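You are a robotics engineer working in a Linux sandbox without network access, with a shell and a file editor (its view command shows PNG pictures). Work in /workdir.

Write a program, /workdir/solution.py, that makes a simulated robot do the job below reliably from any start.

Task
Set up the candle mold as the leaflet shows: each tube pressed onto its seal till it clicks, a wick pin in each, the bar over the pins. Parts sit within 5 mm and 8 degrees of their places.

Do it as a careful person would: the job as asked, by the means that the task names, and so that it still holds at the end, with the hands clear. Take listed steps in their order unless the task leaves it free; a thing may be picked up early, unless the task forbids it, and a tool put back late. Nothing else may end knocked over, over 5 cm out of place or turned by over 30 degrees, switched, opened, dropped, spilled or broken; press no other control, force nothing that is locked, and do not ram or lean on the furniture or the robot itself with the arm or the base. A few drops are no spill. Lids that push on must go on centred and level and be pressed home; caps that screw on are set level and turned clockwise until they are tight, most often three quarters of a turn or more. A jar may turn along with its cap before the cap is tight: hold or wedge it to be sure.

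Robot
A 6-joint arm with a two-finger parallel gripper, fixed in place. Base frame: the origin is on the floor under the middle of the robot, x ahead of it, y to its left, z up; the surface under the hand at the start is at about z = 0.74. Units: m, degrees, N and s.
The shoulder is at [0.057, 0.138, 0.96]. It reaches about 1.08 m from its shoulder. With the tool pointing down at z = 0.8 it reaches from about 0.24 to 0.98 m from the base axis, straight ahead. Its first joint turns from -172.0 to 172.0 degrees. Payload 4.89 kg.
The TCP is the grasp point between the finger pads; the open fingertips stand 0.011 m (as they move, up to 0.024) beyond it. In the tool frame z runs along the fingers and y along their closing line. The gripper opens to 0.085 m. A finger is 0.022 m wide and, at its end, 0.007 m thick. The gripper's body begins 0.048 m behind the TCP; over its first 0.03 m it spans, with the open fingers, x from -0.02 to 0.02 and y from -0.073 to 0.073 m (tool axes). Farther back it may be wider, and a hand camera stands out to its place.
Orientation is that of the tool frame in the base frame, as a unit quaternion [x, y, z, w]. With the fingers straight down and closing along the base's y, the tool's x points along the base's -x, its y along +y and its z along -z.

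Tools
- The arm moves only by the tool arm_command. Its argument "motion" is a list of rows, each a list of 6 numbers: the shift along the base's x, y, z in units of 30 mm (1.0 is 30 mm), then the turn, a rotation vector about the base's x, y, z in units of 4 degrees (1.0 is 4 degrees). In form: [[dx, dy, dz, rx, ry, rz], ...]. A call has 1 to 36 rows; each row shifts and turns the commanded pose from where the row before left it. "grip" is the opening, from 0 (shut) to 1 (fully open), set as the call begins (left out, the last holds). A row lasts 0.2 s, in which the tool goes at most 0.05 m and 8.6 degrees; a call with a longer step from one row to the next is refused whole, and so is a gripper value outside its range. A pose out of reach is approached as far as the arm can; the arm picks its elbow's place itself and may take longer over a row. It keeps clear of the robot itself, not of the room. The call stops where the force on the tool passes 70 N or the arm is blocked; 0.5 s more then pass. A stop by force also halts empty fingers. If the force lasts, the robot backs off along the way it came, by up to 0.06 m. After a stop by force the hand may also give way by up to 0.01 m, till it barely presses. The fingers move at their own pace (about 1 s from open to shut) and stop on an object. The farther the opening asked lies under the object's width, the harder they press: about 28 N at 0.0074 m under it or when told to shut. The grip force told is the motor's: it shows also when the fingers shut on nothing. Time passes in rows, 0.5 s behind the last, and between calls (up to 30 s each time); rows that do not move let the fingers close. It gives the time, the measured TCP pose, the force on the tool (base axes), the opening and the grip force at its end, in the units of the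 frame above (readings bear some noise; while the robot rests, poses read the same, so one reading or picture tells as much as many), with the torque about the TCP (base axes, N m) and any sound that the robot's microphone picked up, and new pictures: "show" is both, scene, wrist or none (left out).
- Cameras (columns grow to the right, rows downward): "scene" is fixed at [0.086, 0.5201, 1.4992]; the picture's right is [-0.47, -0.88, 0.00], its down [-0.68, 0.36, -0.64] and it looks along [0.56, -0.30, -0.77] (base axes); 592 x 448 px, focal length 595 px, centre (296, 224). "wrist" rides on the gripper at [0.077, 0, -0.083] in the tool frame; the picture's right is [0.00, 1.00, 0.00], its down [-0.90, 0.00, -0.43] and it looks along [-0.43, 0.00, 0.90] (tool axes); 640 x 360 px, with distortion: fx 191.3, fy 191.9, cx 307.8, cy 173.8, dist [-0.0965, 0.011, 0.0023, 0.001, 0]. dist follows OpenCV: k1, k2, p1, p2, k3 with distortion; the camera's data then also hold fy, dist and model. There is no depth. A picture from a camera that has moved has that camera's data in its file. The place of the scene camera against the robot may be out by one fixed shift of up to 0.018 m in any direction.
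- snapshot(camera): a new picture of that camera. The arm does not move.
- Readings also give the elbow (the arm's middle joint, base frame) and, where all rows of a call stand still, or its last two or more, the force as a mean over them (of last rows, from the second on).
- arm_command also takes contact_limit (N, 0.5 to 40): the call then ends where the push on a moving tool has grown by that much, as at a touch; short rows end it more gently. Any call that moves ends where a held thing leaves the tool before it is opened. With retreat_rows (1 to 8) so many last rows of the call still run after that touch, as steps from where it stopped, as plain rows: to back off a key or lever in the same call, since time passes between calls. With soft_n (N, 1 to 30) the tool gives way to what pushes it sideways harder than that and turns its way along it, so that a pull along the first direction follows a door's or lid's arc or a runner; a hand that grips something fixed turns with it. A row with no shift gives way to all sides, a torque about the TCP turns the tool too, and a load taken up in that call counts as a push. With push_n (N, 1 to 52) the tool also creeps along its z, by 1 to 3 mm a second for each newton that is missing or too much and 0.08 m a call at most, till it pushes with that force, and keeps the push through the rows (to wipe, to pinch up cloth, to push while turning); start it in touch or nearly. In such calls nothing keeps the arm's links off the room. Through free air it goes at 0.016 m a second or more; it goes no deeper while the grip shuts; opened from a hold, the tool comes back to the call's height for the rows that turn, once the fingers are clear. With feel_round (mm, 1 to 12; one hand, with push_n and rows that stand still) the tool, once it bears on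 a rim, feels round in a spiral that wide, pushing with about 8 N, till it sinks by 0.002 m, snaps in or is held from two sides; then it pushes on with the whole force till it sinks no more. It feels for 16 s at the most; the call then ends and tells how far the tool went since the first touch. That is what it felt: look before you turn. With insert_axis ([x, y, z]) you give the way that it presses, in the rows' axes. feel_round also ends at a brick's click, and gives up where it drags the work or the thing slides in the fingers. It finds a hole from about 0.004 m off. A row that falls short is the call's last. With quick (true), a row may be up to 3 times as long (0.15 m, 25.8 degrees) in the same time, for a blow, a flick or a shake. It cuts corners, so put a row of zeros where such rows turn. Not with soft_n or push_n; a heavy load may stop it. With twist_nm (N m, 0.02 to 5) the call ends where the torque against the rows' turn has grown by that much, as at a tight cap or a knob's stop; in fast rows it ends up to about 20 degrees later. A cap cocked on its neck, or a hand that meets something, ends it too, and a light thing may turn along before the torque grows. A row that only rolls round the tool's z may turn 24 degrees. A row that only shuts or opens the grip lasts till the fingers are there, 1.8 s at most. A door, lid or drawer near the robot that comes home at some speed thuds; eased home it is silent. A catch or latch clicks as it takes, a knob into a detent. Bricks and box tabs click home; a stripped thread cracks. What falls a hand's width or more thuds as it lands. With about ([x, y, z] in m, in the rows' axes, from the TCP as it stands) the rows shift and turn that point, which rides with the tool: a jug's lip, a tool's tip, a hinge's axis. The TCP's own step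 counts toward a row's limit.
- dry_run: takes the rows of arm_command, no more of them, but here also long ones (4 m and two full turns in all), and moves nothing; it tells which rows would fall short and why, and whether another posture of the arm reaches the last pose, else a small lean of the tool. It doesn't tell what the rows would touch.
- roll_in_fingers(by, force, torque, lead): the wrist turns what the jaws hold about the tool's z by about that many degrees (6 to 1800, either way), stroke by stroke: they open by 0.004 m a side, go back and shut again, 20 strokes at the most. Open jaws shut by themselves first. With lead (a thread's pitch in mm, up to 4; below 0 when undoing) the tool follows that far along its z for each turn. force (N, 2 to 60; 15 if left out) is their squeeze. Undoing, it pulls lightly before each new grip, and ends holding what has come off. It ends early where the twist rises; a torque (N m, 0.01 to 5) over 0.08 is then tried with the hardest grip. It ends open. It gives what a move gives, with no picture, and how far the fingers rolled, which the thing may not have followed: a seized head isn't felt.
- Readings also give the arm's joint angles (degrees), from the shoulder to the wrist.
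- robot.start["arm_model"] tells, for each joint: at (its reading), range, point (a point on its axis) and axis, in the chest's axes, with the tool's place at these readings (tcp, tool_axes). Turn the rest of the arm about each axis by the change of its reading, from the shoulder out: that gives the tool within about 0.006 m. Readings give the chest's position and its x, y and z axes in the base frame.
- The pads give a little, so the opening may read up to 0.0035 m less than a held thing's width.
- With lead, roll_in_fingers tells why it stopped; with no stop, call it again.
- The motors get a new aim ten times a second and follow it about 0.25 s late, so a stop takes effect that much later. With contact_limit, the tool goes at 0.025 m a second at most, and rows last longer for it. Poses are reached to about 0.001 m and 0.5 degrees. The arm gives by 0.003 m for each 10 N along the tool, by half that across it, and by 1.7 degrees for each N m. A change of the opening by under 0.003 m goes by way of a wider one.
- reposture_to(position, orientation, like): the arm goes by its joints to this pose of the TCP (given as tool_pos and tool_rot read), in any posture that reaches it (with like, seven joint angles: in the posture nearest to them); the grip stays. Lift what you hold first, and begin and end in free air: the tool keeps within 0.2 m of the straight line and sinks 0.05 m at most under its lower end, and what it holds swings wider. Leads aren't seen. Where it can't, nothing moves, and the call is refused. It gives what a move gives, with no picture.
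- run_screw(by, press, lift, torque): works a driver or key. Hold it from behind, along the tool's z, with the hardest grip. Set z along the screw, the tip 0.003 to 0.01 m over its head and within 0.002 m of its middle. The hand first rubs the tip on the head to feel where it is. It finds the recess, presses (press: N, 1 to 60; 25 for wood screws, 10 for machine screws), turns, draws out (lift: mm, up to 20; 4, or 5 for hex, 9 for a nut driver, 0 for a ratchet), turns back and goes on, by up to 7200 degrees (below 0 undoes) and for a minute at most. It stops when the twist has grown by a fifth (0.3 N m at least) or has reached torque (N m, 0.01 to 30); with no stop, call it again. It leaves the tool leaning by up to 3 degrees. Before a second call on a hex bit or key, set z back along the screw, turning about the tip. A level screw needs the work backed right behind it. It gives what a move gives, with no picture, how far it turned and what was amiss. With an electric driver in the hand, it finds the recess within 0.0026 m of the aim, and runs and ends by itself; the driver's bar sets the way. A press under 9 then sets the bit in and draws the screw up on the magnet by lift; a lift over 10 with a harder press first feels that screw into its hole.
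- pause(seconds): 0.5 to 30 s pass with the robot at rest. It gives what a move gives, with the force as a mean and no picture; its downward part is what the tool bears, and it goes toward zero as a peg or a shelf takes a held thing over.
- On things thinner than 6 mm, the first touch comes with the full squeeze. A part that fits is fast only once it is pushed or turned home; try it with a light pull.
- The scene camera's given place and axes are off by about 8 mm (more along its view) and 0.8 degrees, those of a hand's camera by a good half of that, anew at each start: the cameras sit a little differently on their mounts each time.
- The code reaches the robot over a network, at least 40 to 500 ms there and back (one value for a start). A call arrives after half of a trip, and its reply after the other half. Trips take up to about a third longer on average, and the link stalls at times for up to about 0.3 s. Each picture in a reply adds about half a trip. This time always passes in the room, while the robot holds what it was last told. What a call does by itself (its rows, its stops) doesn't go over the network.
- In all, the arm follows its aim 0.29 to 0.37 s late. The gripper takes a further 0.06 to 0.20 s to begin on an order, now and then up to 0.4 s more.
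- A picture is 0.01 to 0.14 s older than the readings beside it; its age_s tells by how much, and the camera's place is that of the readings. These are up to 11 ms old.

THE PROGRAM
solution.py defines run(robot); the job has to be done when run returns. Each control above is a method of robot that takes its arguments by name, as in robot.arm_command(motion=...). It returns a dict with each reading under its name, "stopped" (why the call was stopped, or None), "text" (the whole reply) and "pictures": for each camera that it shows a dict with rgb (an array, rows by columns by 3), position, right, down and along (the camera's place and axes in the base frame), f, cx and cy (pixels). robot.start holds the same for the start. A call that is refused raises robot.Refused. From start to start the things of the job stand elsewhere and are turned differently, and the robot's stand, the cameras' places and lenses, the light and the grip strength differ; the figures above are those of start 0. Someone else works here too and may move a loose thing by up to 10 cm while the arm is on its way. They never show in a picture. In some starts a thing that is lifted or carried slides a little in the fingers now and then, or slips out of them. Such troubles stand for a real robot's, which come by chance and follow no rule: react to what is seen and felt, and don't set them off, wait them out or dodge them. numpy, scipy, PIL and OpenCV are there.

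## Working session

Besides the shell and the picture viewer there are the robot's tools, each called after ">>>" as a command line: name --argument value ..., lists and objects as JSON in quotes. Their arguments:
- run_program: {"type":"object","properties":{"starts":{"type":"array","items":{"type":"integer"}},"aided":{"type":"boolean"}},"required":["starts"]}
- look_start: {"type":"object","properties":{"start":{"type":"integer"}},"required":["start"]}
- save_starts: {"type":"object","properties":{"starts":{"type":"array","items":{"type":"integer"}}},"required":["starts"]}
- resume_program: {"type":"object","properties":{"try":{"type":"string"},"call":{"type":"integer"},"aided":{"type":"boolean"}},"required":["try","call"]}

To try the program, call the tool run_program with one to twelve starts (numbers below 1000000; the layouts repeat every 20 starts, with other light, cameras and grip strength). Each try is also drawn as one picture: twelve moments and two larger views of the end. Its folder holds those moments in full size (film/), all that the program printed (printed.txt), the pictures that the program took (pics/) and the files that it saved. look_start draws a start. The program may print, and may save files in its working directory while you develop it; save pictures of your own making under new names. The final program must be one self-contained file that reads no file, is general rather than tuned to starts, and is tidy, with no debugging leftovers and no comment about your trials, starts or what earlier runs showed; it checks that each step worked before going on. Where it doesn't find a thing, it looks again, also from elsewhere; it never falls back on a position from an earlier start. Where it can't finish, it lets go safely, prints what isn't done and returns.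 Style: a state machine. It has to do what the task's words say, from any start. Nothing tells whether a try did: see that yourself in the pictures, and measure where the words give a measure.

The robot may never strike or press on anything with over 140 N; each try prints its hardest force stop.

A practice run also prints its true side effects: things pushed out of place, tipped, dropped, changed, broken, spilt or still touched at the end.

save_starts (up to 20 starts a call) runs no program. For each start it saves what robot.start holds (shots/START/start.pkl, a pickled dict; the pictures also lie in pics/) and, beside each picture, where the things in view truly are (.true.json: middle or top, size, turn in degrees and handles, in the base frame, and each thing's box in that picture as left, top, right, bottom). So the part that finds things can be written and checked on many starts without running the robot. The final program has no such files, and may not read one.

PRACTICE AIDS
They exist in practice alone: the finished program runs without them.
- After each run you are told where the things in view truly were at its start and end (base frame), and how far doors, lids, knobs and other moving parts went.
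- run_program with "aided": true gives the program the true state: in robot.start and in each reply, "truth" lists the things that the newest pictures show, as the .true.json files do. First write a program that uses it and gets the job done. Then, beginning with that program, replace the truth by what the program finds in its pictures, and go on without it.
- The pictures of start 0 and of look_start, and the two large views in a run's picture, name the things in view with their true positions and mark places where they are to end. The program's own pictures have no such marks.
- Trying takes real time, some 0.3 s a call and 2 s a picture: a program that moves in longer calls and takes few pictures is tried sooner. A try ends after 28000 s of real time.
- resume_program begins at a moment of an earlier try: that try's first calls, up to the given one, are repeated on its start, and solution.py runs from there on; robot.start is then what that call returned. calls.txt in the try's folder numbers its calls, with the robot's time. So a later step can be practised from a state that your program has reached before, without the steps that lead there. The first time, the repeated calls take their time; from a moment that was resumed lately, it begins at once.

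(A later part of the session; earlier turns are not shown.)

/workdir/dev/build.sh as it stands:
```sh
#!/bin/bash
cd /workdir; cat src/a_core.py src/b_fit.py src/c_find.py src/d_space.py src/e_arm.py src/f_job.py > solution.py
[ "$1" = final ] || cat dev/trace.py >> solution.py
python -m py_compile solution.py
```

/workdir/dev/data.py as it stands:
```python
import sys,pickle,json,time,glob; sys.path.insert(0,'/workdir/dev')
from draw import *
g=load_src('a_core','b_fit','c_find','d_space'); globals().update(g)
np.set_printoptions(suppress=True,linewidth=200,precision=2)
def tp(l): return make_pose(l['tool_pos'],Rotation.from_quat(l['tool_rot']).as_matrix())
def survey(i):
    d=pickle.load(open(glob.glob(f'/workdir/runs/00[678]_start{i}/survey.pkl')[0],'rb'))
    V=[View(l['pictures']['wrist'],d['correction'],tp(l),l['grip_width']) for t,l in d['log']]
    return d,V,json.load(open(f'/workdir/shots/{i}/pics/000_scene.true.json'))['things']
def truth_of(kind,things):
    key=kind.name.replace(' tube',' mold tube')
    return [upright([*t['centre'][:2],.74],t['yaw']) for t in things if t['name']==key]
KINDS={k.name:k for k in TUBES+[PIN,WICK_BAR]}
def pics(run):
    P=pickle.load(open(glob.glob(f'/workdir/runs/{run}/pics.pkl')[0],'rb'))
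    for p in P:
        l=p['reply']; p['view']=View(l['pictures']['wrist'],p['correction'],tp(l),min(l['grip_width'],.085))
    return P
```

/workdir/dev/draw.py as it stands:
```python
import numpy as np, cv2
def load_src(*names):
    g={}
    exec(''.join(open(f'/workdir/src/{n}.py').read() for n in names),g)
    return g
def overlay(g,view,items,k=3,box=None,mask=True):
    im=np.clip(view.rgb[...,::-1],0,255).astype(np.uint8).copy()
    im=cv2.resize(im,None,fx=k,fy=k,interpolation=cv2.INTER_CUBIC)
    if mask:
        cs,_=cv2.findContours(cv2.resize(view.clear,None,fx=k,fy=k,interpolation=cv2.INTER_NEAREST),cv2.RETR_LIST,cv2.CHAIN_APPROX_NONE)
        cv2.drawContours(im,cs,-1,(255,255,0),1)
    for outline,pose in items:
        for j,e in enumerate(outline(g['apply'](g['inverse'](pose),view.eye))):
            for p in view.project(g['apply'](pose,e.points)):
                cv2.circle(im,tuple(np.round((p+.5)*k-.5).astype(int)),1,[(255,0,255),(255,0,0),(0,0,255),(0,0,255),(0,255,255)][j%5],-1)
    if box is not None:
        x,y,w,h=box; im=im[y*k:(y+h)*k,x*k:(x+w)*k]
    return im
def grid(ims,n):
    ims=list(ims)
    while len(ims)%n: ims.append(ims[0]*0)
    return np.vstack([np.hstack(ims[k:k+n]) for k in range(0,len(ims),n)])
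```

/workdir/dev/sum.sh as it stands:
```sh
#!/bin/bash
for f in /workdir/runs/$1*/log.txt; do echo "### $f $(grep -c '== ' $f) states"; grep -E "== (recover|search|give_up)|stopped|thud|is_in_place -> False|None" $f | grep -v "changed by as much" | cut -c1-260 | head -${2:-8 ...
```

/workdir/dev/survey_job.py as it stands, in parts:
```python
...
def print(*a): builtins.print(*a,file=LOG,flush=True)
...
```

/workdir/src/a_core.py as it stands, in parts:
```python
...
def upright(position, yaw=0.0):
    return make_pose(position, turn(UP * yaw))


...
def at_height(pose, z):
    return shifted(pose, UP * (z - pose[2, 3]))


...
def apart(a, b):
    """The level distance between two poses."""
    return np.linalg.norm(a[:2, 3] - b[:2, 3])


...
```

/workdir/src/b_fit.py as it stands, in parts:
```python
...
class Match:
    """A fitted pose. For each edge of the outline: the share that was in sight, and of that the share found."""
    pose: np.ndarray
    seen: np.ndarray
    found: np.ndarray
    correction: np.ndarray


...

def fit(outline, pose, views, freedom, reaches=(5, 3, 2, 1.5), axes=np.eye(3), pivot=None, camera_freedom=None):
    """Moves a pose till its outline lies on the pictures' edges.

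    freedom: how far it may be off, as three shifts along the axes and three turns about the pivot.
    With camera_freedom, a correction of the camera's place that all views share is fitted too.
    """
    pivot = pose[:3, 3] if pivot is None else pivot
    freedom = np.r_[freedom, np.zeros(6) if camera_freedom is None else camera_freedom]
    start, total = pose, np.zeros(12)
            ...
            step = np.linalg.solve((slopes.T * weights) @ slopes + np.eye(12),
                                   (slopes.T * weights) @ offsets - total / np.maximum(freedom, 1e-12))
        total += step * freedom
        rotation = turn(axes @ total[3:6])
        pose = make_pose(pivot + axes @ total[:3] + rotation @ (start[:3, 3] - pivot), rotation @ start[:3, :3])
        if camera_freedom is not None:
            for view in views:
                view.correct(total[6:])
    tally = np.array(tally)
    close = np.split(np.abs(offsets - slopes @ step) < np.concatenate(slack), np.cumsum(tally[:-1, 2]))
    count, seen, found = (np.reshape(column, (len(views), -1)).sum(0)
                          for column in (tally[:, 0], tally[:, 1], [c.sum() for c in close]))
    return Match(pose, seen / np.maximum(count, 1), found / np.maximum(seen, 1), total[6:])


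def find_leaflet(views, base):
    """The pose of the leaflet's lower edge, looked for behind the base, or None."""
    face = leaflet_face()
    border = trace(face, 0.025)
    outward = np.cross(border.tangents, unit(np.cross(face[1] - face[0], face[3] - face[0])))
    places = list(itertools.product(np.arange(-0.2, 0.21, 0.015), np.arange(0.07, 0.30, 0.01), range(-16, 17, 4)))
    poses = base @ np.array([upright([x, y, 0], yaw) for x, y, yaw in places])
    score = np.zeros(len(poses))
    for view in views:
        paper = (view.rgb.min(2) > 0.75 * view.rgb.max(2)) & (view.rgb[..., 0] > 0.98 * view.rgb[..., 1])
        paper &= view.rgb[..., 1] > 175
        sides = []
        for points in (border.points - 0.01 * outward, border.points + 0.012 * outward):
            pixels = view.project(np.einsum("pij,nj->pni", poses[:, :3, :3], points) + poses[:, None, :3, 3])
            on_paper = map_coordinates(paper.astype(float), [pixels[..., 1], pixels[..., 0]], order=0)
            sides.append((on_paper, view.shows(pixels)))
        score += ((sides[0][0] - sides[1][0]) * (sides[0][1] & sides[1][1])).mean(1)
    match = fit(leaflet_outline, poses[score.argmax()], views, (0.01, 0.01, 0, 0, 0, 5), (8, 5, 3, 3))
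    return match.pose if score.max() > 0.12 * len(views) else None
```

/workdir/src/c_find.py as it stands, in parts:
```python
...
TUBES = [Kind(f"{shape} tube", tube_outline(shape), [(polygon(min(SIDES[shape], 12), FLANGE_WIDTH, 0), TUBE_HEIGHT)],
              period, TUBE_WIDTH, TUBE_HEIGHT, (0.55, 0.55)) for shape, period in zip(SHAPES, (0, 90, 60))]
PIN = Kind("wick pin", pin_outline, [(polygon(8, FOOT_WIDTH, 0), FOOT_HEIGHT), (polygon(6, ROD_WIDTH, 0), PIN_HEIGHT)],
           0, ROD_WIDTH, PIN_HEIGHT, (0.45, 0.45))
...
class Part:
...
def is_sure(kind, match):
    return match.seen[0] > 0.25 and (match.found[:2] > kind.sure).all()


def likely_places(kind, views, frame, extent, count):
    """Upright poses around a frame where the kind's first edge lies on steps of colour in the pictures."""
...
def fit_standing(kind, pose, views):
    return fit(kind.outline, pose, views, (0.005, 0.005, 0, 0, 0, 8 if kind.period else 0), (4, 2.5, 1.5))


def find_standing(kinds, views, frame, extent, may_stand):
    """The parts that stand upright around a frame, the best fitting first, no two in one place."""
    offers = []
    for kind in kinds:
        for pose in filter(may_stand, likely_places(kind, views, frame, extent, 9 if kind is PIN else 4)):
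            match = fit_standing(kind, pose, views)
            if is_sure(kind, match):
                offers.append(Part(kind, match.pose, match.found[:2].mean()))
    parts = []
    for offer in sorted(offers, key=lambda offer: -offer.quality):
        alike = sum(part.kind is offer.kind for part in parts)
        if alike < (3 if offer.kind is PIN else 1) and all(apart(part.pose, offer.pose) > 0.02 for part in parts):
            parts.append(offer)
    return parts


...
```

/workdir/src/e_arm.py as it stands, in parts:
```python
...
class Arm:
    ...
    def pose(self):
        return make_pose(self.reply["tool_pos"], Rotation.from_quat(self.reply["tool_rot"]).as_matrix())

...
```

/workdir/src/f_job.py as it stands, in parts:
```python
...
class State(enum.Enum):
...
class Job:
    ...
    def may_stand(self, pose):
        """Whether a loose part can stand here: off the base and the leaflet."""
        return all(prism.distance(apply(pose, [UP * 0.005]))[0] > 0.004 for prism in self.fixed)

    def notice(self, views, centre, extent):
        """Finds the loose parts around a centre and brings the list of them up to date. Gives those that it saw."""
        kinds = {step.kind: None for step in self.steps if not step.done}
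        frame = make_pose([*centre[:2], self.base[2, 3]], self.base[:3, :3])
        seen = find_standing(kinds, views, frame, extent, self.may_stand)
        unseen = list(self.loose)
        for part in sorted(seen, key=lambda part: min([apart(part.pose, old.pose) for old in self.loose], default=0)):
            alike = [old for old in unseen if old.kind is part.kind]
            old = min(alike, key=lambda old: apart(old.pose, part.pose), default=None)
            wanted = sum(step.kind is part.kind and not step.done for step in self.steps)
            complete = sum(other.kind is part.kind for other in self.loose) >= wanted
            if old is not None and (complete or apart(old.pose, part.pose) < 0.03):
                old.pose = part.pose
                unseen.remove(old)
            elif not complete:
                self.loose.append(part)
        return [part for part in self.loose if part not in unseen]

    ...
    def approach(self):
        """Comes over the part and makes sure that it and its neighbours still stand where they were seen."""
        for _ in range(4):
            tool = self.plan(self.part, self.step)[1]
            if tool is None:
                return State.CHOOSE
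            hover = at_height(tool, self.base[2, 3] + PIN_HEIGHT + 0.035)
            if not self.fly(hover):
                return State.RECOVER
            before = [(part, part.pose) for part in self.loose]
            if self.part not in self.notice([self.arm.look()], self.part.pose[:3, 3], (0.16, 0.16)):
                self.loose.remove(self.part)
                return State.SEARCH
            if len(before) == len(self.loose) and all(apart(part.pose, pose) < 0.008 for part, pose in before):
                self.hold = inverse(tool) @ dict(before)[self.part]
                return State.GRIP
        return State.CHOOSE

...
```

View /workdir/v/a.png

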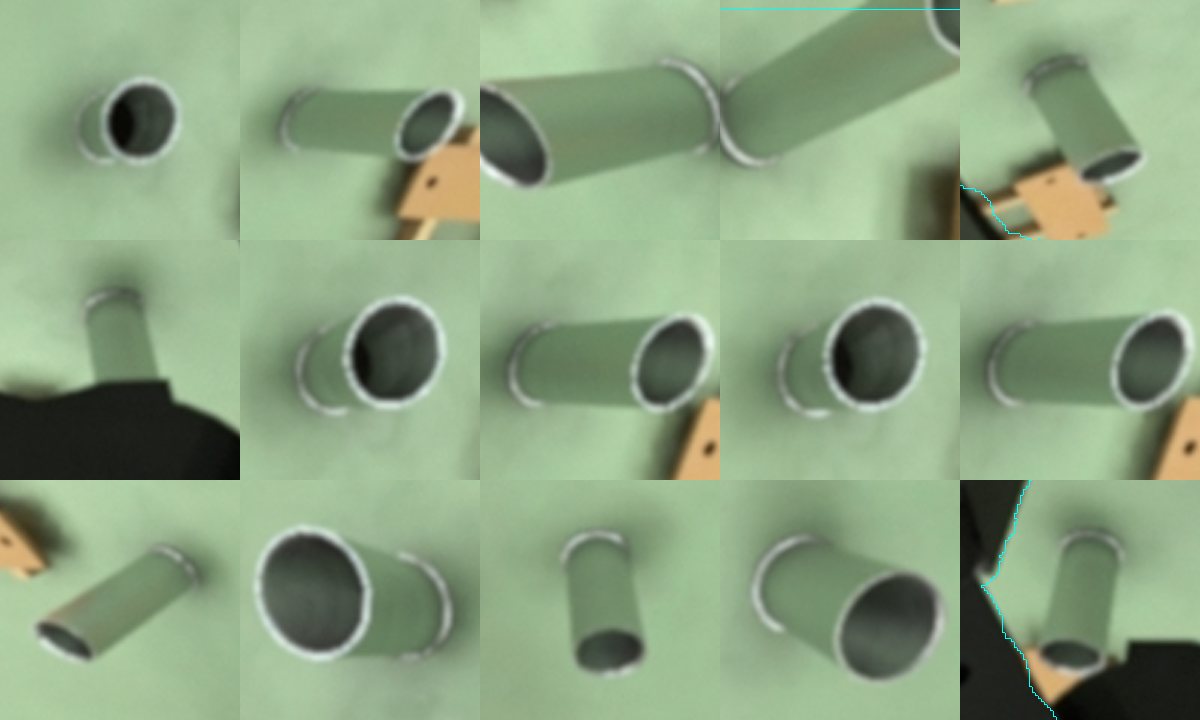

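```bash
cd /workdir && cat dev/t_find.py && python - <<'E'
import re
p='src/b_fit.py'; s=open(p).read()
s=s.replace('''    """A fitted pose. For each edge of the outline: the share that was in sight, and of that the share found."""
    pose: np.ndarray
    seen: np.ndarray
    found: np.ndarray
    correction: np.ndarray
''','''    """A fitted pose. For each edge: the share in sight, of that the share found, and how closely it fits (0 to 1)."""
    pose: np.ndarray
    seen: np.ndarray
    found: np.ndarray
    closeness: np.ndarray
    correction: np.ndarray
''')
old=s[s.index("    tally = np.array(tally)\n"):s.index("def find_leaflet")]
new='''    tally = np.array(tally)
    ends = np.cumsum(tally[:-1, 2])
    errors = [np.abs(without_blur(error)) / allowed
              for error, allowed in zip(np.split(offsets - slopes @ step, ends), slack)]
    columns = tally[:, 0], tally[:, 1], [(e < 1).sum() for e in errors], [np.exp(-2 * e ** 2).sum() for e in errors]
    count, seen, found, closeness = (np.reshape(column, (len(views), -1)).sum(0) for column in columns)
    return Match(pose, seen / np.maximum(count, 1), *np.array([found, closeness]) / np.maximum(seen, 1), total[6:])


'''
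s=s.replace(old,new)
s=s.replace('''def fit(outline, pose, views''','''def without_blur(errors):
    """An edge's errors in pixels, less the small common part that a soft picture causes."""
    return errors - np.clip(np.median(errors), -0.8, 0.8) if len(errors) > 10 else errors


def fit(outline, pose, views''')
open(p,'w').write(s)
E
cat > dev/t_shape.py <<'E'
from data import *
import sys
def test(views,things,tag):
    for k in TUBES:
        T=truth_of(k,things)[0]; T=at_height(T,z)
        row=[]
        for o in TUBES:
            ms=[fit_standing(o,T@upright([0,0,0],a),views) for a in ([0] if o is k or not o.period else np.arange(0,o.period,15))]
            m=max(ms,key=lambda m:m.closeness[:2].mean()); row.append(m)
        me=row[TUBES.index(k)]
        if me.seen[0]*len(views)<.5: continue
        oth=max((m for m in row if m is not me),key=lambda m:m.closeness[:2].mean())
        print(tag,k.name[:5],'found',me.found,'close',me.closeness,'| other',oth.found[:2],oth.closeness[:2],'margin %.2f'%(me.closeness[:2].mean()-oth.closeness[:2].mean()))
for i in range(20):
    d,V,things=survey(i); z=d['base'][2,3]
    test(V,things,i)
E
cd dev && python t_shape.py
```

```text
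from data import *
for i in range(20):
    d,V,things=survey(i); base=d['base']; t=time.time(); out=[]
    for kind in TUBES+[PIN,WICK_BAR]:
        T=truth_of(kind,things); o=[]
        for p,s in likely_places(kind,V,base,(.5,.36),len(T)+(5 if kind is PIN else 2 if kind in TUBES else 1)):
            if kind is PIN and apart(p,base)<.09 and abs(apply(inverse(base),p[:3,3])[1])<.02: continue
            m=fit(kind.outline,p,V,(.005,.005,0,0,0,8*bool(kind.period)),(3,2,1.5))
            o.append('%d%s(%s)'%(100*s,'*' if min(apart(m.pose,q) for q in T)<.002 else '',','.join('%d'%(x*99) for x in m.found[:3])))
        out.append(' '.join(o))
    print(i,' | '.join(out))
0 round found [0.96 0.97 0.96] close [0.73 0.79 0.86] | other [0.67 0.78] [0.44 0.53] margin 0.27
0 squar found [0.92 0.92 0.67] close [0.76 0.79 0.55] | other [0.55 0.54] [0.42 0.42] margin 0.36
0 six-s found [1.   0.98 0.86] close [0.85 0.78 0.73] | other [0.86 0.82] [0.63 0.57] margin 0.21
1 round found [0.92 0.96 0.96] close [0.83 0.86 0.89] | other [0.74 0.76] [0.53 0.56] margin 0.30
1 squar found [0.98 0.98 0.93] close [0.84 0.85 0.82] | other [0.52 0.51] [0.41 0.39] margin 0.44
1 six-s found [0.98 0.96 0.92] close [0.84 0.83 0.86] | other [0.83 0.8 ] [0.59 0.56] margin 0.26
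2 round found [0.87 0.87 0.91] close [0.64 0.64 0.81] | other [0.61 0.64] [0.42 0.44] margin 0.21
2 squar found [0.95 0.95 0.83] close [0.81 0.83 0.75] | other [0.51 0.51] [0.41 0.44] margin 0.39
2 six-s found [0.94 0.98 0.89] close [0.8  0.85 0.85] | other [0.9  0.88] [0.64 0.62] margin 0.19
3 round found [0.88 0.92 0.94] close [0.74 0.8  0.85] | other [0.6  0.73] [0.42 0.48] margin 0.32
3 squar found [0.99 0.99 0.96] close [0.88 0.88 0.91] | other [0.5  0.47] [0.42 0.41] margin 0.47
3 six-s found [0.96 0.95 0.89] close [0.81 0.81 0.83] | other [0.84 0.84] [0.6  0.58] margin 0.22
4 round found [0.9  0.93 0.82] close [0.71 0.75 0.72] | other [0.73 0.75] [0.47 0.53] margin 0.23
4 squar found [0.94 0.97 0.95] close [0.82 0.81 0.88] | other [0.65 0.62] [0.45 0.44] margin 0.37
4 six-s found [0.97 0.97 0.95] close [0.85 0.85 0.87] | other [0.83 0.82] [0.57 0.56] margin 0.28
5 round found [0.77 0.94 0.66] close [0.59 0.63 0.55] | other [0.53 0.69] [0.35 0.45] margin 0.21
5 squar found [0.95 0.96 0.8 ] close [0.78 0.8  0.72] | other [0.49 0.47] [0.38 0.39] margin 0.41
5 six-s found [0.99 0.97 0.82] close [0.84 0.85 0.73] | other [0.88 0.85] [0.65 0.62] margin 0.22
6 round found [0.94 0.93 0.95] close [0.73 0.77 0.83] | other [0.67 0.72] [0.44 0.49] margin 0.29
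6 squar found [0.97 0.95 0.95] close [0.81 0.83 0.84] | other [0.56 0.53] [0.44 0.43] margin 0.38
6 six-s found [0.92 0.91 0.97] close [0.79 0.79 0.88] | other [0.81 0.79] [0.58 0.57] margin 0.21
7 round found [0.95 0.92 0.98] close [0.7  0.7  0.87] | other [0.65 0.68] [0.47 0.47] margin 0.23
7 squar found [0.94 0.94 0.96] close [0.79 0.81 0.88] | other [0.75 0.69] [0.51 0.48] margin 0.31
7 six-s found [0.96 0.95 0.89] close [0.74 0.76 0.8 ] | other [0.91 0.87] [0.66 0.64] margin 0.10
8 round found [0.74 0.82 0.86] close [0.59 0.63 0.78] | other [0.55 0.67] [0.35 0.43] margin 0.22
8 squar found [0.98 0.98 0.93] close [0.9  0.91 0.85] | other [0.52 0.52] [0.46 0.44] margin 0.45
8 six-s found [1.   1.   0.93] close [0.94 0.94 0.85] | other [0.88 0.84] [0.62 0.61] margin 0.32
9 round found [0.88 0.88 0.92] close [0.68 0.68 0.83] | other [0.67 0.7 ] [0.42 0.45] margin 0.24
9 squar found [0.93 0.9  0.74] close [0.75 0.76 0.66] | other [0.49 0.49] [0.41 0.39] margin 0.36
9 six-s found [1.   1.   0.99] close [0.93 0.92 0.91] | other [0.89 0.87] [0.65 0.63] margin 0.28
10 round found [0.94 0.95 0.97] close [0.78 0.8  0.87] | other [0.66 0.74] [0.48 0.51] margin 0.30
10 squar found [0.99 0.98 0.96] close [0.9  0.89 0.89] | other [0.58 0.56] [0.47 0.44] margin 0.44
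10 six-s found [0.85 0.87 0.99] close [0.74 0.77 0.93] | other [0.77 0.77] [0.56 0.56] margin 0.19
11 round found [0.93 0.97 0.99] close [0.81 0.86 0.94] | other [0.73 0.78] [0.5  0.56] margin 0.30
11 squar found [0.89 0.91 0.96] close [0.77 0.81 0.86] | other [0.56 0.54] [0.43 0.42] margin 0.36
11 six-s found [1.   0.98 0.95] close [0.89 0.87 0.89] | other [0.83 0.82] [0.6  0.58] margin 0.29
12 round found [0.98 1.   0.99] close [0.86 0.88 0.89] | other [0.8  0.79] [0.55 0.56] margin 0.31
12 squar found [0.99 1.   0.94] close [0.84 0.85 0.86] | other [0.59 0.56] [0.44 0.42] margin 0.42
12 six-s found [0.99 0.99 0.94] close [0.87 0.87 0.87] | other [0.85 0.85] [0.63 0.62] margin 0.24
13 round found [0.81 0.84 1.  ] close [0.64 0.66 0.91] | other [0.63 0.66] [0.45 0.46] margin 0.20
13 squar found [0.89 0.91 0.97] close [0.75 0.76 0.84] | other [0.59 0.57] [0.44 0.42] margin 0.33
13 six-s found [0.96 0.95 0.94] close [0.81 0.81 0.87] | other [0.86 0.83] [0.6  0.59] margin 0.21
14 round found [0.85 0.92 0.97] close [0.71 0.78 0.91] | other [0.71 0.75] [0.46 0.51] margin 0.25
14 squar found [0.93 0.93 0.96] close [0.85 0.84 0.81] | other [0.48 0.47] [0.43 0.42] margin 0.42
14 six-s found [0.94 0.96 0.96] close [0.8  0.83 0.87] | other [0.9  0.88] [0.67 0.65] margin 0.16
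15 round found [0.91 0.92 0.96] close [0.71 0.71 0.86] | other [0.64 0.67] [0.43 0.44] margin 0.27
15 squar found [0.98 0.99 0.95] close [0.88 0.88 0.85] | other [0.54 0.55] [0.45 0.44] margin 0.44
15 six-s found [1.   0.98 0.93] close [0.89 0.88 0.88] | other [0.83 0.82] [0.59 0.57] margin 0.31
16 round found [0.99 0.98 0.96] close [0.77 0.77 0.88] | other [0.59 0.66] [0.41 0.46] margin 0.34
16 squar found [0.86 0.84 0.51] close [0.67 0.7  0.42] | other [0.62 0.58] [0.46 0.45] margin 0.23
16 six-s found [0.95 0.95 0.87] close [0.81 0.81 0.79] | other [0.88 0.85] [0.62 0.59] margin 0.20
17 round found [0.84 0.89 0.97] close [0.73 0.79 0.91] | other [0.67 0.72] [0.46 0.49] margin 0.29
17 squar found [1.   1.   0.96] close [0.88 0.92 0.81] | other [0.54 0.51] [0.44 0.45] margin 0.45
17 six-s found [0.94 0.95 0.63] close [0.8  0.8  0.53] | other [0.89 0.88] [0.63 0.62] margin 0.18
18 round found [0.82 0.93 0.98] close [0.67 0.73 0.9 ] | other [0.65 0.73] [0.47 0.51] margin 0.21
18 squar found [0.97 0.92 0.73] close [0.82 0.79 0.62] | other [0.51 0.54] [0.41 0.41] margin 0.39
18 six-s found [0.88 0.87 0.97] close [0.75 0.75 0.88] | other [0.81 0.8 ] [0.59 0.57] margin 0.17
19 round found [0.88 0.9  0.84] close [0.66 0.69 0.75] | other [0.68 0.69] [0.46 0.47] margin 0.21
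19 squar found [0.97 0.96 0.95] close [0.86 0.85 0.87] | other [0.5  0.48] [0.44 0.42] margin 0.42
19 six-s found [0.94 0.96 0.95] close [0.84 0.85 0.86] | other [0.93 0.9 ] [0.73 0.72] margin 0.12
```

```bash
cd /workdir && python - <<'E'
p='src/c_find.py'; s=open(p).read()
old=s[s.index("def find_standing"):s.index("    parts = []\n    for offer in sorted")]
new='''def find_standing(kinds, views, frame, extent, may_stand):
    """The parts that stand upright around a frame, the best fitting first, no two in one place."""
    def sure_parts(guesses):
        matches = [(kind, fit_standing(kind, pose, views)) for kind, pose in guesses if may_stand(pose)]
        return [Part(kind, match.pose, match.closeness[:2].mean()) for kind, match in matches if is_sure(kind, match)]

    offers = sure_parts((kind, pose) for kind in kinds
                        for pose in likely_places(kind, views, frame, extent, 9 if kind is PIN else 4))
    offers += sure_parts([(kind, tube.pose @ upright(np.zeros(3), yaw))
                          for tube in offers if tube.kind in TUBES for kind in TUBES if kind in kinds
                          and not any(other.kind is kind and apart(other.pose, tube.pose) < 0.01 for other in offers)
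                          for yaw in np.arange(0, kind.period or 1, 20)])
'''
s=s.replace(old,new); open(p,'w').write(s)
p='src/f_job.py'; s=open(p).read()
s=s.replace('''        unseen = list(self.loose)
''','''        self.loose = [old for old in self.loose if not any(
            {old.kind, part.kind} < set(TUBES) and old.kind is not part.kind and apart(old.pose, part.pose) < 0.02
            for part in seen)]
        unseen = list(self.loose)
''')
s=s.replace('''                self.loose.remove(self.part)
                return State.SEARCH
            if len(before)''','''                self.loose = [part for part in self.loose if part is not self.part]
                return State.SEARCH
            if len(before)''')
open(p,'w').write(s)
E
dev/build.sh
```

```text
(no output)
```

>>> run_program --starts '[7,8,9,10,11,12,13]' --aided true

```text
start 7: the program ran to its end; ended at 400 s after 205 calls; force stops 0; side effects: none; picture: runs/013_start7/film.png
truly, at the start (base frame, m): wick pin middle [0.662, 0.191, 0.792], turned 49.0 degrees; wick pin middle [0.837, 0.087, 0.792], turned -146.0 degrees; wick pin middle [0.652, 0.111, 0.792], turned 32.0 degrees; wick bar middle [0.735, 0.352, 0.747], turned -36.0 degrees; round mold tube middle [0.569, 0.199, 0.777], turned -40.0 degrees; square mold tube middle [0.596, 0.547, 0.777], turned -27.0 degrees; six-sided mold tube middle [0.496, 0.477, 0.777], turned -160.0 degrees; corrugated card middle [0.327, 0.508, 0.756], turned -45.0 degrees; wing nut middle [0.184, 0.629, 0.749], turned -25.0 degrees; daisy blotter middle [0.39, 0.571, 0.755], turned -45.0 degrees; sheet rest middle [0.39, 0.571, 0.747], turned -45.0 degrees; press bottom board middle [0.226, 0.735, 0.772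], turned -45.0 degrees; corrugated card middle [0.454, 0.635, 0.756], turned -45.0 degrees
truly, at the end (base frame, m): wick pin middle [0.679, 0.283, 0.812], turned 65.0 degrees; wick pin middle [0.785, 0.177, 0.812], turned -154.0 degrees; wick pin middle [0.732, 0.23, 0.812], turned 40.0 degrees; wick bar middle [0.732, 0.23, 0.834], turned -45.0 degrees; round mold tube middle [0.679, 0.283, 0.79], turned -41.0 degrees; square mold tube middle [0.732, 0.23, 0.79], turned -45.0 degrees; six-sided mold tube middle [0.785, 0.177, 0.79], turned -165.0 degrees; candle mold leaflet middle [0.866, 0.446, 0.873], turned -42.0 degrees

start 8: the program ran to its end; ended at 620 s after 307 calls; force stops 0; side effects: none; picture: runs/013_start8/film.png
truly, at the start (base frame, m): wick pin middle [0.912, 0.235, 0.792], turned -47.0 degrees; wick pin middle [0.804, 0.021, 0.792], turned 126.0 degrees; wick pin middle [0.735, 0.195, 0.792], turned -76.0 degrees; wick bar middle [0.58, 0.273, 0.747], turned 145.0 degrees; round mold tube middle [0.549, 0.497, 0.777], turned 158.0 degrees; square mold tube middle [0.637, 0.455, 0.777], turned -148.0 degrees; six-sided mold tube middle [0.792, 0.357, 0.777], turned -96.0 degrees; corrugated card middle [0.327, 0.578, 0.756], turned -45.0 degrees
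truly, at the end (base frame, m): wick pin middle [0.912, 0.235, 0.792], turned -67.0 degrees; wick pin middle [0.679, 0.354, 0.812], turned 156.0 degrees; wick pin middle [0.731, 0.301, 0.812], turned -63.0 degrees; wick bar middle [0.58, 0.273, 0.747], turned 145.0 degrees; round mold tube middle [0.679, 0.354, 0.79], turned 143.0 degrees; square mold tube middle [0.732, 0.301, 0.79], turned -135.0 degrees; six-sided mold tube middle [0.785, 0.248, 0.79], turned -46.0 degrees
Stopped: no part for the next step was found that the hand can take.
Not done: a wick pin in the six-sided tube; the bar over the pins

start 9: the program ran to its end; ended at 413 s after 214 calls; force stops 0; side effects: none; picture: runs/013_start9/film.png
truly, at the start (base frame, m): wick pin middle [0.996, 0.186, 0.792], turned 137.0 degrees; wick pin middle [0.858, 0.097, 0.792], turned -63.0 degrees; wick pin middle [0.759, 0.311, 0.792], turned 65.0 degrees; wick bar middle [0.592, 0.216, 0.747], turned -44.0 degrees; round mold tube middle [0.522, 0.154, 0.777], turned -142.0 degrees; square mold tube middle [0.684, 0.018, 0.777], turned 136.0 degrees; six-sided mold tube middle [0.671, 0.421, 0.777], turned -132.0 degrees; corrugated card middle [0.291, 0.543, 0.756], turned -45.0 degrees; daisy blotter middle [0.355, 0.607, 0.755], turned -45.0 degrees; sheet rest middle [0.355, 0.607, 0.747], turned -45.0 degrees; wing nut middle [0.148, 0.665, 0.749], turned -25.0 degrees; corrugated card middle [0.418, 0.67, 0.756], turned -45.0 degrees; press bottom board middle [0.191, 0.771, 0.772], turned -45.0 degrees
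truly, at the end (base frame, m): wick pin middle [0.749, 0.212, 0.812], turned 138.0 degrees; wick pin middle [0.697, 0.265, 0.812], turned -49.0 degrees; wick pin middle [0.643, 0.319, 0.812], turned 65.0 degrees; wick bar middle [0.696, 0.266, 0.834], turned -45.0 degrees; round mold tube middle [0.643, 0.318, 0.79], turned -127.0 degrees; square mold tube middle [0.696, 0.265, 0.79], turned 135.0 degrees; six-sided mold tube middle [0.749, 0.212, 0.79], turned -166.0 degrees; candle mold leaflet middle [0.881, 0.456, 0.873], turned -46.0 degrees

start 10: the program ran to its end; ended at 614 s after 317 calls; force stops 0; side effects: none; picture: runs/013_start10/film.png
truly, at the start (base frame, m): wick pin middle [0.553, 0.25, 0.792], turned 2.0 degrees; wick pin middle [0.554, 0.158, 0.792], turned 110.0 degrees; wick pin middle [0.839, -0.033, 0.792], turned -121.0 degrees; wick bar middle [0.743, 0.207, 0.747], turned -1.0 degrees; round mold tube middle [0.713, 0.002, 0.777], turned -117.0 degrees; square mold tube middle [0.653, -0.132, 0.777], turned -18.0 degrees; six-sided mold tube middle [0.557, -0.215, 0.777], turned -24.0 degrees; candle mold leaflet middle [0.378, 0.036, 0.873], turned 89.0 degrees
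truly, at the end (base frame, m): wick pin middle [0.618, 0.012, 0.841], turned -11.0 degrees; wick pin middle [0.619, -0.008, 0.873], turned 83.0 degrees; wick pin middle [0.615, -0.008, 0.814], turned -109.0 degrees; wick bar middle [0.743, 0.207, 0.747], turned -1.0 degrees; round mold tube middle [0.62, -0.02, 0.79], turned -119.0 degrees; square mold tube middle [0.62, 0.055, 0.79], turned 0.0 degrees; six-sided mold tube middle [0.62, 0.13, 0.79], turned 30.0 degrees
Stopped: no part for the next step was found that the hand can take.
Not done: a wick pin in the round tube; a wick pin in the square tube; a wick pin in the six-sided tube; the bar over the pins

start 11: the program ran to its end; ended at 566 s after 274 calls; force stops 0; side effects: none; picture: runs/013_start11/film.png
truly, at the start (base frame, m): wick pin middle [0.784, 0.062, 0.792], turned -64.0 degrees; wick pin middle [0.746, 0.338, 0.792], turned -60.0 degrees; wick pin middle [0.653, 0.2, 0.792], turned 125.0 degrees; wick bar middle [0.377, 0.369, 0.747], turned -28.0 degrees; round mold tube middle [0.553, 0.522, 0.777], turned -55.0 degrees; square mold tube middle [0.465, 0.57, 0.777], turned 38.0 degrees; six-sided mold tube middle [0.674, 0.41, 0.777], turned 45.0 degrees; candle mold leaflet middle [0.803, 0.543, 0.873], turned -46.0 degrees
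truly, at the end (base frame, m): wick pin middle [0.626, 0.336, 0.812], turned -24.0 degrees; wick pin middle [0.678, 0.283, 0.812], turned -56.0 degrees; wick pin middle [0.573, 0.389, 0.812], turned 142.0 degrees; wick bar middle [0.625, 0.336, 0.834], turned -45.0 degrees; round mold tube middle [0.573, 0.389, 0.79], turned -71.0 degrees; square mold tube middle [0.626, 0.336, 0.79], turned 44.0 degrees; six-sided mold tube middle [0.679, 0.283, 0.79], turned 14.0 degrees; candle mold leaflet middle [0.803, 0.543, 0.873], turned -46.0 degrees

start 12: the program ran to its end; ended at 390 s after 201 calls; force stops 0; side effects: none; picture: runs/013_start12/film.png
truly, at the start (base frame, m): wick pin middle [0.884, 0.286, 0.792], turned 9.0 degrees; wick pin middle [0.764, 0.413, 0.792], turned 36.0 degrees; wick pin middle [0.708, 0.088, 0.792], turned 173.0 degrees; wick bar middle [0.607, 0.238, 0.747], turned -39.0 degrees; round mold tube middle [0.548, 0.567, 0.777], turned 163.0 degrees; square mold tube middle [0.438, 0.484, 0.777], turned 115.0 degrees; six-sided mold tube middle [0.72, 0.488, 0.777], turned -122.0 degrees
truly, at the end (base frame, m): wick pin middle [0.573, 0.46, 0.812], turned 23.0 degrees; wick pin middle [0.679, 0.353, 0.812], turned 34.0 degrees; wick pin middle [0.625, 0.406, 0.812], turned -157.0 degrees; wick bar middle [0.625, 0.406, 0.834], turned -45.0 degrees; round mold tube middle [0.573, 0.46, 0.79], turned 148.0 degrees; square mold tube middle [0.626, 0.407, 0.79], turned 134.0 degrees; six-sided mold tube middle [0.679, 0.354, 0.79], turned -106.0 degrees; candle mold leaflet middle [0.812, 0.593, 0.873], turned -45.0 degrees

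start 13: the program ran to its end; ended at 758 s after 314 calls; force stops 0; side effects: none; picture: runs/013_start13/film.png
truly, at the start (base frame, m): wick pin middle [0.504, -0.316, 0.792], turned 162.0 degrees; wick pin middle [0.553, -0.771, 0.792], turned -126.0 degrees; wick pin middle [0.499, -0.609, 0.792], turned 25.0 degrees; wick bar middle [0.68, -0.559, 0.747], turned -123.0 degrees; round mold tube middle [0.803, -0.261, 0.777], turned -123.0 degrees; square mold tube middle [0.888, -0.276, 0.777], turned -51.0 degrees; six-sided mold tube middle [0.737, -0.216, 0.777], turned 10.0 degrees
truly, at the end (base frame, m): wick pin middle [0.653, -0.449, 0.812], turned 161.0 degrees; wick pin middle [0.601, -0.502, 0.812], turned -108.0 degrees; wick pin middle [0.707, -0.396, 0.812], turned 49.0 degrees; wick bar middle [0.68, -0.559, 0.747], turned -123.0 degrees; round mold tube middle [0.707, -0.396, 0.79], turned -139.0 degrees; square mold tube middle [0.654, -0.449, 0.79], turned -45.0 degrees; six-sided mold tube middle [0.601, -0.502, 0.79], turned -15.0 degrees
Stopped: no part for the next step was found that the hand can take.
Not done: the bar over the pins
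```

```bash
cd /workdir && dev/sum.sh 013 14
```

```text
### /workdir/runs/013_start10/log.txt 48 states
== recover t=326.4 cpu=27 a wick pin in the round tube
== search t=329.0 cpu=27 a wick pin in the round tube
== recover t=425.0 cpu=34 a wick pin in the round tube
== search t=427.6 cpu=34 a wick pin in the round tube
== recover t=527.6 cpu=41 a wick pin in the round tube
== search t=530.2 cpu=41 a wick pin in the round tube
== search t=542.3 cpu=46 
== search t=579.7 cpu=50 
== search t=614.2 cpu=55 
== give_up t=614.2 cpu=55 
### /workdir/runs/013_start11/log.txt 58 states
   held [ 0.6 -0.1 27.3] -> None  [ 64.  60. 100.] found [ 30.  42. 100.]
   held [ 0.6 -0.1 27.3] -> None  [ 64.  60. 100.] found [ 30.  38. 100.]
     #146 22 {} [650.3 290.9 947. ] err [ 24.2 -44.8  -0.8] F [-0.2, -1.3, -0.6] g 0.0 thud stopped in row 20: the held thing left the tool; the commanded pose is now the measured one
== recover t=309.3 cpu=25 a wick pin in the square tube
== search t=312.1 cpu=25 a wick pin in the square tube
     #235 22 {} [514.9 350.1 915.6] err [-111.6   14.6    2.4] F [-2.2, -0.3, 1.5] g 0.0001 thud stopped in row 17: the held thing left the tool; the commanded pose is now the measured one
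== recover t=479.5 cpu=35 the bar over the pins
== search t=482.6 cpu=35 the bar over the pins
### /workdir/runs/013_start12/log.txt 46 states
### /workdir/runs/013_start13/log.txt 81 states
     #82 31 {} [ 719.1 -401.6  919.3] err [64.6 48.  74. ] F [-0.8, -1.0, 0.5] g 0.0 thud stopped in row 21: the held thing left the tool; the commanded pose is now the measured one
== recover t=198.6 cpu=19 the square tube on its seal
== search t=201.9 cpu=19 the square tube on its seal
== recover t=466.7 cpu=35 the bar over the pins
== search t=471.6 cpu=35 the bar over the pins
== recover t=505.1 cpu=41 the bar over the pins
== search t=509.7 cpu=41 the bar over the pins
== recover t=545.6 cpu=47 the bar over the pins
== search t=550.5 cpu=47 the bar over the pins
== recover t=584.1 cpu=53 the bar over the pins
== search t=588.7 cpu=53 the bar over the pins
== recover t=624.8 cpu=59 the bar over the pins
== search t=629.8 cpu=59 the bar over the pins
== recover t=669.1 cpu=67 the bar over the pins
### /workdir/runs/013_start7/log.txt 46 states
### /workdir/runs/013_start8/log.txt 78 states
== search t=156.3 cpu=22 the six-sided tube on its seal
== recover t=334.0 cpu=36 a wick pin in the six-sided tube
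== search t=338.8 cpu=36 a wick pin in the six-sided tube
== recover t=378.8 cpu=44 a wick pin in the six-sided tube
== search t=383.7 cpu=44 a wick pin in the six-sided tube
== recover t=419.7 cpu=51 a wick pin in the six-sided tube
== search t=424.7 cpu=51 a wick pin in the six-sided tube
== recover t=462.5 cpu=59 a wick pin in the six-sided tube
== search t=467.3 cpu=59 a wick pin in the six-sided tube
== recover t=502.7 cpu=67 a wick pin in the six-sided tube
== search t=507.6 cpu=67 a wick pin in the six-sided tube
== recover t=542.9 cpu=75 a wick pin in the six-sided tube
== search t=547.5 cpu=75 a wick pin in the six-sided tube
== search t=560.5 cpu=79 
### /workdir/runs/013_start9/log.txt 49 states
== search t=296.0 cpu=27 a wick pin in the six-sided tube
```

```bash
cd /workdir && show(){ awk -v a="$2" -v b="$3" '/^==/{t=substr($3,3)+0} t>=a&&t<=b' runs/$1/log.txt | grep -v "pic " | cut -c1-${4:-210}; }; show 013_start11 299 312 ; echo; show 013_start11 470 483; echo; show 013_start13 188 202 330; echo; declare -f show > dev/show.sh
```

```text
== carry t=303.2 cpu=25 a wick pin in the square tube
       true [0.783, 0.062, 0.803] -64.0 0 in tool [-0.5 -0.  47. ]
   held [-0.1  0.1 47.4] -> (array([-0.3, -0.1, 47.5]), array([ 0.2, -0.2,  0. ]))  [100. 100.] found [97. 94.]
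     #146 22 {} [650.3 290.9 947. ] err [ 24.2 -44.8  -0.8] F [-0.2, -1.3, -0.6] g 0.0 thud stopped in row 20: the held thing left the tool; the commanded pose is now the measured one
== recover t=309.3 cpu=25 a wick pin in the square tube
     #147 1 {'grip': 0.2588235294117647} [652.  288.2 947.3] err [ 1.7 -2.7  0.3] F [0.0, 0.2, -0.4] g 0.0219  

== carry t=473.7 cpu=35 the bar over the pins
       true [0.376, 0.369, 0.759] -28.0 0 in tool [-0.8  0.5 19.9]
   held [-0.5  0.  20.8] -> (array([-0.4,  0.1, 20.9]), array([-0. ,  0.2,  0. ]))  [ 82. 100. 100. 100.] found [100. 100. 100. 100.]
     #235 22 {} [514.9 350.1 915.6] err [-111.6   14.6    2.4] F [-2.2, -0.3, 1.5] g 0.0001 thud stopped in row 17: the held thing left the tool; the commanded pose is now the measured one
== recover t=479.5 cpu=35 the bar over the pins
     #236 1 {'grip': 0.49411764705882344} [511.5 350.  914.5] err [-3.4 -0.1 -1.1] F [-0.1, 0.6, 0.7] g 0.0424  
== search t=482.6 cpu=35 the bar over the pins
     #238 20 {'grip': 1.0} [466.4 463.7 985.6] err [-4.9 -0.2 -0.7] F [0.9, 0.4, 0.6] g 0.0855  
       true [0.419, 0.364, 0.747] -31.0 0 in tool [104.  -38.7 238.3]
     #240 10 {'grip': 1.0} [608.6 322.2 985.8] err [-4.1 -0.2 -0.5] F [-0.6, 0.1, 1.6] g 0.0855  
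       true [0.419, 0.364, 0.747] -31.0 0 in tool [104.3 161.4 240.4]
     #242 10 {'grip': 1.0} [750.  181.7 985.2] err [-4.   0.8 -1.1] F [-0.7, -0.7, 0.4] g 0.0855  
       true [0.419, 0.364, 0.747] -31.0 0 in tool [104.8 360.7 241.5]
   notice -> [wick bar [419.9 363.9 739.3] y-31.2 t0.0]

== carry t=192.0 cpu=19 the square tube on its seal
       true [0.889, -0.275, 0.789] -50.0 0 in tool [-1.1  0.  25.4]
   held [-0.3 -0.5 26.2] -> (array([-0.3, -0.3, 26.9]), array([ 0.1,  0.2, -0.2]))  [ 61.  57. 100.] found [ 95.  96. 100.]
     #82 31 {} [ 719.1 -401.6  919.3] err [64.6 48.  74. ] F [-0.8, -1.0, 0.5] g 0.0 thud stopped in row 21: the held thing left the tool; the commanded pose is now the measured one
== recover t=198.6 cpu=19 the square tube on its seal
     #83 1 {'grip': 0.6823529411764705} [ 720.4 -400.7  918.7] err [ 1.3  0.9 -0.6] F [0.5, -0.6, 0.3] g 0.0585  
== search t=201.9 cpu=19 the square tube on its seal
     #85 22 {'grip': 1.0} [ 784.7 -293.8  984.3] err [ 1.9  0.6 -1.6] F [0.1, 0.2, 0.1] g 0.0851  
       true [0.784, -0.354, 0.777] -88.0 0 in tool [-40.9 -43.8 207.3]
     #87 10 {'grip': 1.0} [ 643.5 -435.5  985.3] err [ 2.   0.4 -0.6] F [-0.3, -0.8, 0.6] g 0.0851  
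       true [0.784, -0.354, 0.777] -88.0 0 in tool [-43.6 155.9 208.4]
     #89 10 {'grip': 1.0} [ 502.5 -577.2  984.5] err [ 2.3  0.3 -1.4] F [-0.5, 0.4, 0.4] g 0.0851  
       true [0.784, -0.354, 0.777] -88.0 0 in tool [-46.1 355.8 207.9]
   notice -> [wick bar [ 680.2 -559.5  738.9] y-122.6 t0.0, wick pin [ 504.6 -316.1  738.9] y-135.0 t0.0, wick pin [ 499.5 -609.6  738.9] y-135.0 t0.0, wick pin [ 554.  -771.7  738.9] y-135.0 t0.0, square tube [ 785.5 -354.4  738.9] y-88.1 t0.0]
```

```bash
cd /workdir && source dev/show.sh; show 013_start11 312 330 | grep -E "true|notice|==" | head; echo; show 013_start11 216 303 | grep -E "held|==|true" | head -40;  echo; show 013_start10 255 330 | head -70
```

```text
== search t=312.1 cpu=25 a wick pin in the square tube
       true [0.573, 0.389, 0.812] 142.0 0 in tool [ -20.5 -121.9  174.1]
       true [0.573, 0.389, 0.812] 142.0 0 in tool [-20.6  79.2 176.4]
       true [0.705, 0.2, 0.792] -44.0 0 in tool [ 20.8  50.5 194.3]
   notice -> [wick pin [746.7 337.8 739.3] y-45.0 t0.0, wick bar [377.2 369.2 739.3] y-28.4 t0.0, wick pin [705.  199.8 739.3] y-45.0 t0.0]
== choose t=326.9 cpu=29 a wick pin in the square tube
== approach t=326.9 cpu=29 a wick pin in the square tube
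       true [0.705, 0.2, 0.792] -44.0 0 in tool [-1.4  3.1 86.5]
   notice -> [wick pin [746.7 338.1 739.3] y-45.0 t0.0, wick pin [705.  199.8 739.3] y-45.0 t0.0]

== release t=222.5 cpu=21 the square tube on its seal
       true [0.626, 0.336, 0.79] 44.0 0 in tool [  0.2  -0.1 114.9]
== choose t=227.7 cpu=21 the square tube on its seal
== approach t=227.7 cpu=21 a wick pin in the round tube
       true [0.653, 0.2, 0.792] 125.0 0 in tool [-1.4  1.4 86.6]
== grip t=232.1 cpu=23 a wick pin in the round tube
       true [0.653, 0.2, 0.792] 125.0 0 in tool [-0.6 -0.2 82.9]
       true [0.653, 0.2, 0.792] 125.0 0 in tool [ 0.9  0.1 46.9]
       true [0.653, 0.2, 0.792] 125.0 0 in tool [-0.3  0.2 45.9]
== carry t=250.5 cpu=23 a wick pin in the round tube
       true [0.653, 0.2, 0.804] 126.0 0 in tool [-0.5  0.3 45.6]
   held [ 0.2 -0.  46.6] -> (array([ 0. ,  0.2, 46.7]), array([ 0.1, -0.1, -0. ]))  [100. 100.] found [ 97. 100.]
== seat t=256.5 cpu=23 a wick pin in the round tube
       true [0.572, 0.39, 0.901] 141.0 0 in tool [-0.5 -0.  45.6]
   held [ 0.   0.2 46.7] -> (array([ 0.2, -0. , 46.8]), array([ 0.1,  0.3, -0. ]))  [100. 100.] found [ 94. 100.]
       true [0.573, 0.389, 0.893] 141.0 0 in tool [ 0.3  0.  46.2]
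   held [ 0.2 -0.  46.8] -> (array([ 0.1,  0.4, 46.9]), array([-0.1, -0.1,  0. ]))  [100. 100.] found [ 94. 100.]
== release t=274.3 cpu=23 a wick pin in the round tube
       true [0.573, 0.389, 0.812] 142.0 0 in tool [ 0.1  0.2 92.8]
== choose t=279.3 cpu=23 a wick pin in the round tube
== approach t=279.3 cpu=23 a wick pin in the square tube
       true [0.784, 0.062, 0.792] -64.0 0 in tool [-1.4  1.2 87.2]
== grip t=285.1 cpu=25 a wick pin in the square tube
       true [0.784, 0.062, 0.792] -64.0 0 in tool [-0.4 -0.2 83.3]
       true [0.784, 0.062, 0.792] -64.0 0 in tool [-0.4  0.  46.7]
       true [0.784, 0.062, 0.792] -64.0 0 in tool [-0.4  0.  46.7]

== recover t=326.4 cpu=27 a wick pin in the round tube
     #171 1 {'grip': 0.2588235294117647} [620.5 -19.9 944. ] err [ 0.9  0.5 -0.2] F [-0.8, 0.5, 0.0] g 0.022  
== search t=329.0 cpu=27 a wick pin in the round tube
     #173 19 {'grip': 1.0} [ 662.  -146.2  985.5] err [ 0.3 -0.7 -0.4] F [0.0, -0.5, -0.2] g 0.0852  
       true [0.62, -0.019, 0.812] -114.0 0 in tool [ 43.  127.3 173.3]
     #175 10 {'grip': 1.0} [662.1  55.8 985.2] err [ 0.3  1.3 -0.7] F [0.2, 0.3, -0.1] g 0.0852  
       true [0.62, -0.019, 0.812] -114.0 0 in tool [ 43.3 -74.6 172.9]
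     #177 10 {'grip': 1.0} [662.6 254.6 985.9] err [0.7 0.1 0. ] F [-0.5, 0.6, 0.0] g 0.0852  
       true [0.553, 0.25, 0.792] 2.0 0 in tool [110.8  -4.6 193.3]
   notice -> [wick bar [743.7 206.1 738.9] y178.7 t0.0, wick pin [554.7 157.6 738.9] y90.0 t0.0, wick pin [554.1 249.5 738.9] y90.0 t0.0]
```

```bash
cd /workdir && source dev/show.sh; show 013_start10 200 326 170 | grep -v "true\|plan" | tail -62 | head -40
```

```text
== release t=209.4 cpu=24 the square tube on its seal
     #100 1 {'grip': 0.6823529411764705} [619.6  54.4 818.8] err [-0.3 -0.9  0.2] F [0.4, 0.3, 0.1] g 0.0583  
     #101 8 {} [619.1  53.6 903. ] err [-0.8 -1.7 -0.7] F [0.3, 0.0, -0.6] g 0.0583  
   in place [620.6  54.9 750.9] y90.2 t0.0 seen [100. 100. 100.] found [100. 100. 100.] [-0.2  0.4]
   is_in_place -> True
== choose t=214.4 cpu=24 the square tube on its seal
== approach t=214.4 cpu=24 a wick pin in the round tube
     #103 11 {'grip': 1.0} [840.8 -33.4 878.3] err [ 1.  -1.   0.4] F [0.0, -0.6, 0.0] g 0.0851  
   notice -> [wick pin [839.1 -32.8 738.9] y90.0 t0.0]
== grip t=218.9 cpu=26 a wick pin in the round tube
     #105 1 {'grip': 0.2588235294117647} [840.7 -33.3 878.3] err [ 0.9 -0.9  0.4] F [0.2, 0.3, 0.2] g 0.0217  
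   fit [839.1 -32.9 738.9] y90.0 t0.0 seen [100. 100.] found [ 97. 100.]
     #109 10 {'contact_limit': 5} [839.  -33.5 838.1] err [-0.1 -0.6  0.2] F [0.1, -0.8, -0.2] g 0.0217  
   fit [839.1 -32.2 738.9] y90.0 t0.0 seen [100. 100.] found [ 97. 100.]
     #111 1 {'contact_limit': 5} [838.9 -32.2 838.3] err [-0.2 -0.   0.4] F [-0.1, 0.1, -0.1] g 0.0217  
     #112 1 {'grip': 0.0} [838.8 -32.2 838.3] err [-0.3 -0.   0.4] F [-0.7, -0.3, -1.2] g 0.0044  
     #114 5 {} [839.1 -32.  850.1] err [0.  0.2 0.2] F [-0.7, 0.0, 0.0] g 0.0044  
== carry t=235.7 cpu=26 a wick pin in the round tube
   held [ 0.1 -0.9 47.4] -> (array([ 0.3, -0.6, 47.5]), array([-0.2,  0.2,  0. ]))  [100. 100.] found [ 94. 100.]
     #116 18 {} [620.3 -21.9 948.9] err [ 0.2 -1.6  1.5] F [-0.9, -0.9, -0.2] g 0.0041  
== seat t=241.5 cpu=26 a wick pin in the round tube
   held [ 0.3 -0.6 47.5] -> (array([ 0.3, -0.6, 47.6]), array([ 0.1,  0.1, -0. ]))  [100.  88.] found [ 97. 100.]
     #118 4 {'contact_limit': 5} [620.  -20.7 940. ] err [-0.1 -0.4  0.5] F [-0.2, 0.4, 0.3] g 0.0041  
   held [ 0.3 -0.6 47.6] -> (array([ 0.3, -0.7, 47.7]), array([-0.1, -0. ,  0. ]))  [100.  88.] found [ 94. 100.]
     #120 4 {'contact_limit': 5} [620.2 -20.9 930.9] err [ 0.3 -0.6  0.3] F [0.4, 0.8, -0.1] g 0.0041  
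     #123 6 {'contact_limit': 2.5} [619.8 -19.8 914. ] err [-0.1  0.5  0.6] F [0.1, -0.4, -0.2] g 0.0041  
     #124 13 {'contact_limit': 2.5} [619.6 -20.2 862.8] err [-0.3  0.1 -0.3] F [-0.9, 0.7, 0.2] g 0.0041  
     #125 1 {'contact_limit': 5} [619.6 -20.2 862.8] err [-0.3  0.1 -0.8] F [0.1, -0.2, -0.1] g 0.0041  
     #126 6 {'contact_limit': 2.5} [619.6 -20.2 862.8] err [-0.3  0.1 15.5] F [0.0, -0.3, -0.4] g 0.0041  stopped in row 3: the force on the tool changed by as much as wa
     #127 9 {} [619.8 -20.8 942.4] err [ 0.2 -0.6 -1.2] F [0.4, -0.1, -0.4] g 0.0041  
   held [ 0.3 -0.7 47.7] -> (array([ 1. , -0.3, 47.8]), array([-0.1,  0.7,  0. ]))  [100. 100.] found [ 91. 100.]
     #129 3 {'contact_limit': 5} [620.5 -20.  938.8] err [ 0.2  0.3 -0.9] F [0.0, 0.0, 0.3] g 0.0041  
   held [ 1.  -0.3 47.8] -> (array([ 1.1, -0.4, 47.9]), array([-0. ,  0.2,  0. ]))  [100. 100.] found [ 88. 100.]
     #132 4 {'contact_limit': 5} [619.8 -21.1 930.2] err [-0.4 -0.8 -0.6] F [0.4, -0.5, -0.7] g 0.0041  
     #134 6 {'contact_limit': 2.5} [619.9 -19.4 914.8] err [-0.3  0.9  0.3] F [-0.5, -0.9, 0.1] g 0.0041  
     #135 1 {'contact_limit': 5} [620.1 -19.7 912.9] err [-0.1  0.6 -0.9] F [-0.1, -0.8, -0.6] g 0.0041  
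     #138 13 {'contact_limit': 2.5} [620.9 -20.7 864.1] err [ 0.7 -0.4  0.5] F [0.1, -0.7, 0.5] g 0.0041  
     #141 6 {'contact_limit': 2.5} [619.9 -20.  862.7] err [-0.3  0.3 14.9] F [-0.3, -0.4, 0.0] g 0.0041  stopped in row 3: the force on the tool changed by as much as wa
     #142 9 {} [620.3 -20.7 942.8] err [ 0.4 -0.7 -1. ] F [0.7, -0.5, 0.1] g 0.0041  
   held [ 1.1 -0.4 47.9] -> (array([ 1.3, -0.7, 47.9]), array([ 0.1,  0.2, -0. ]))  [100.  88.] found [ 94. 100.]
```

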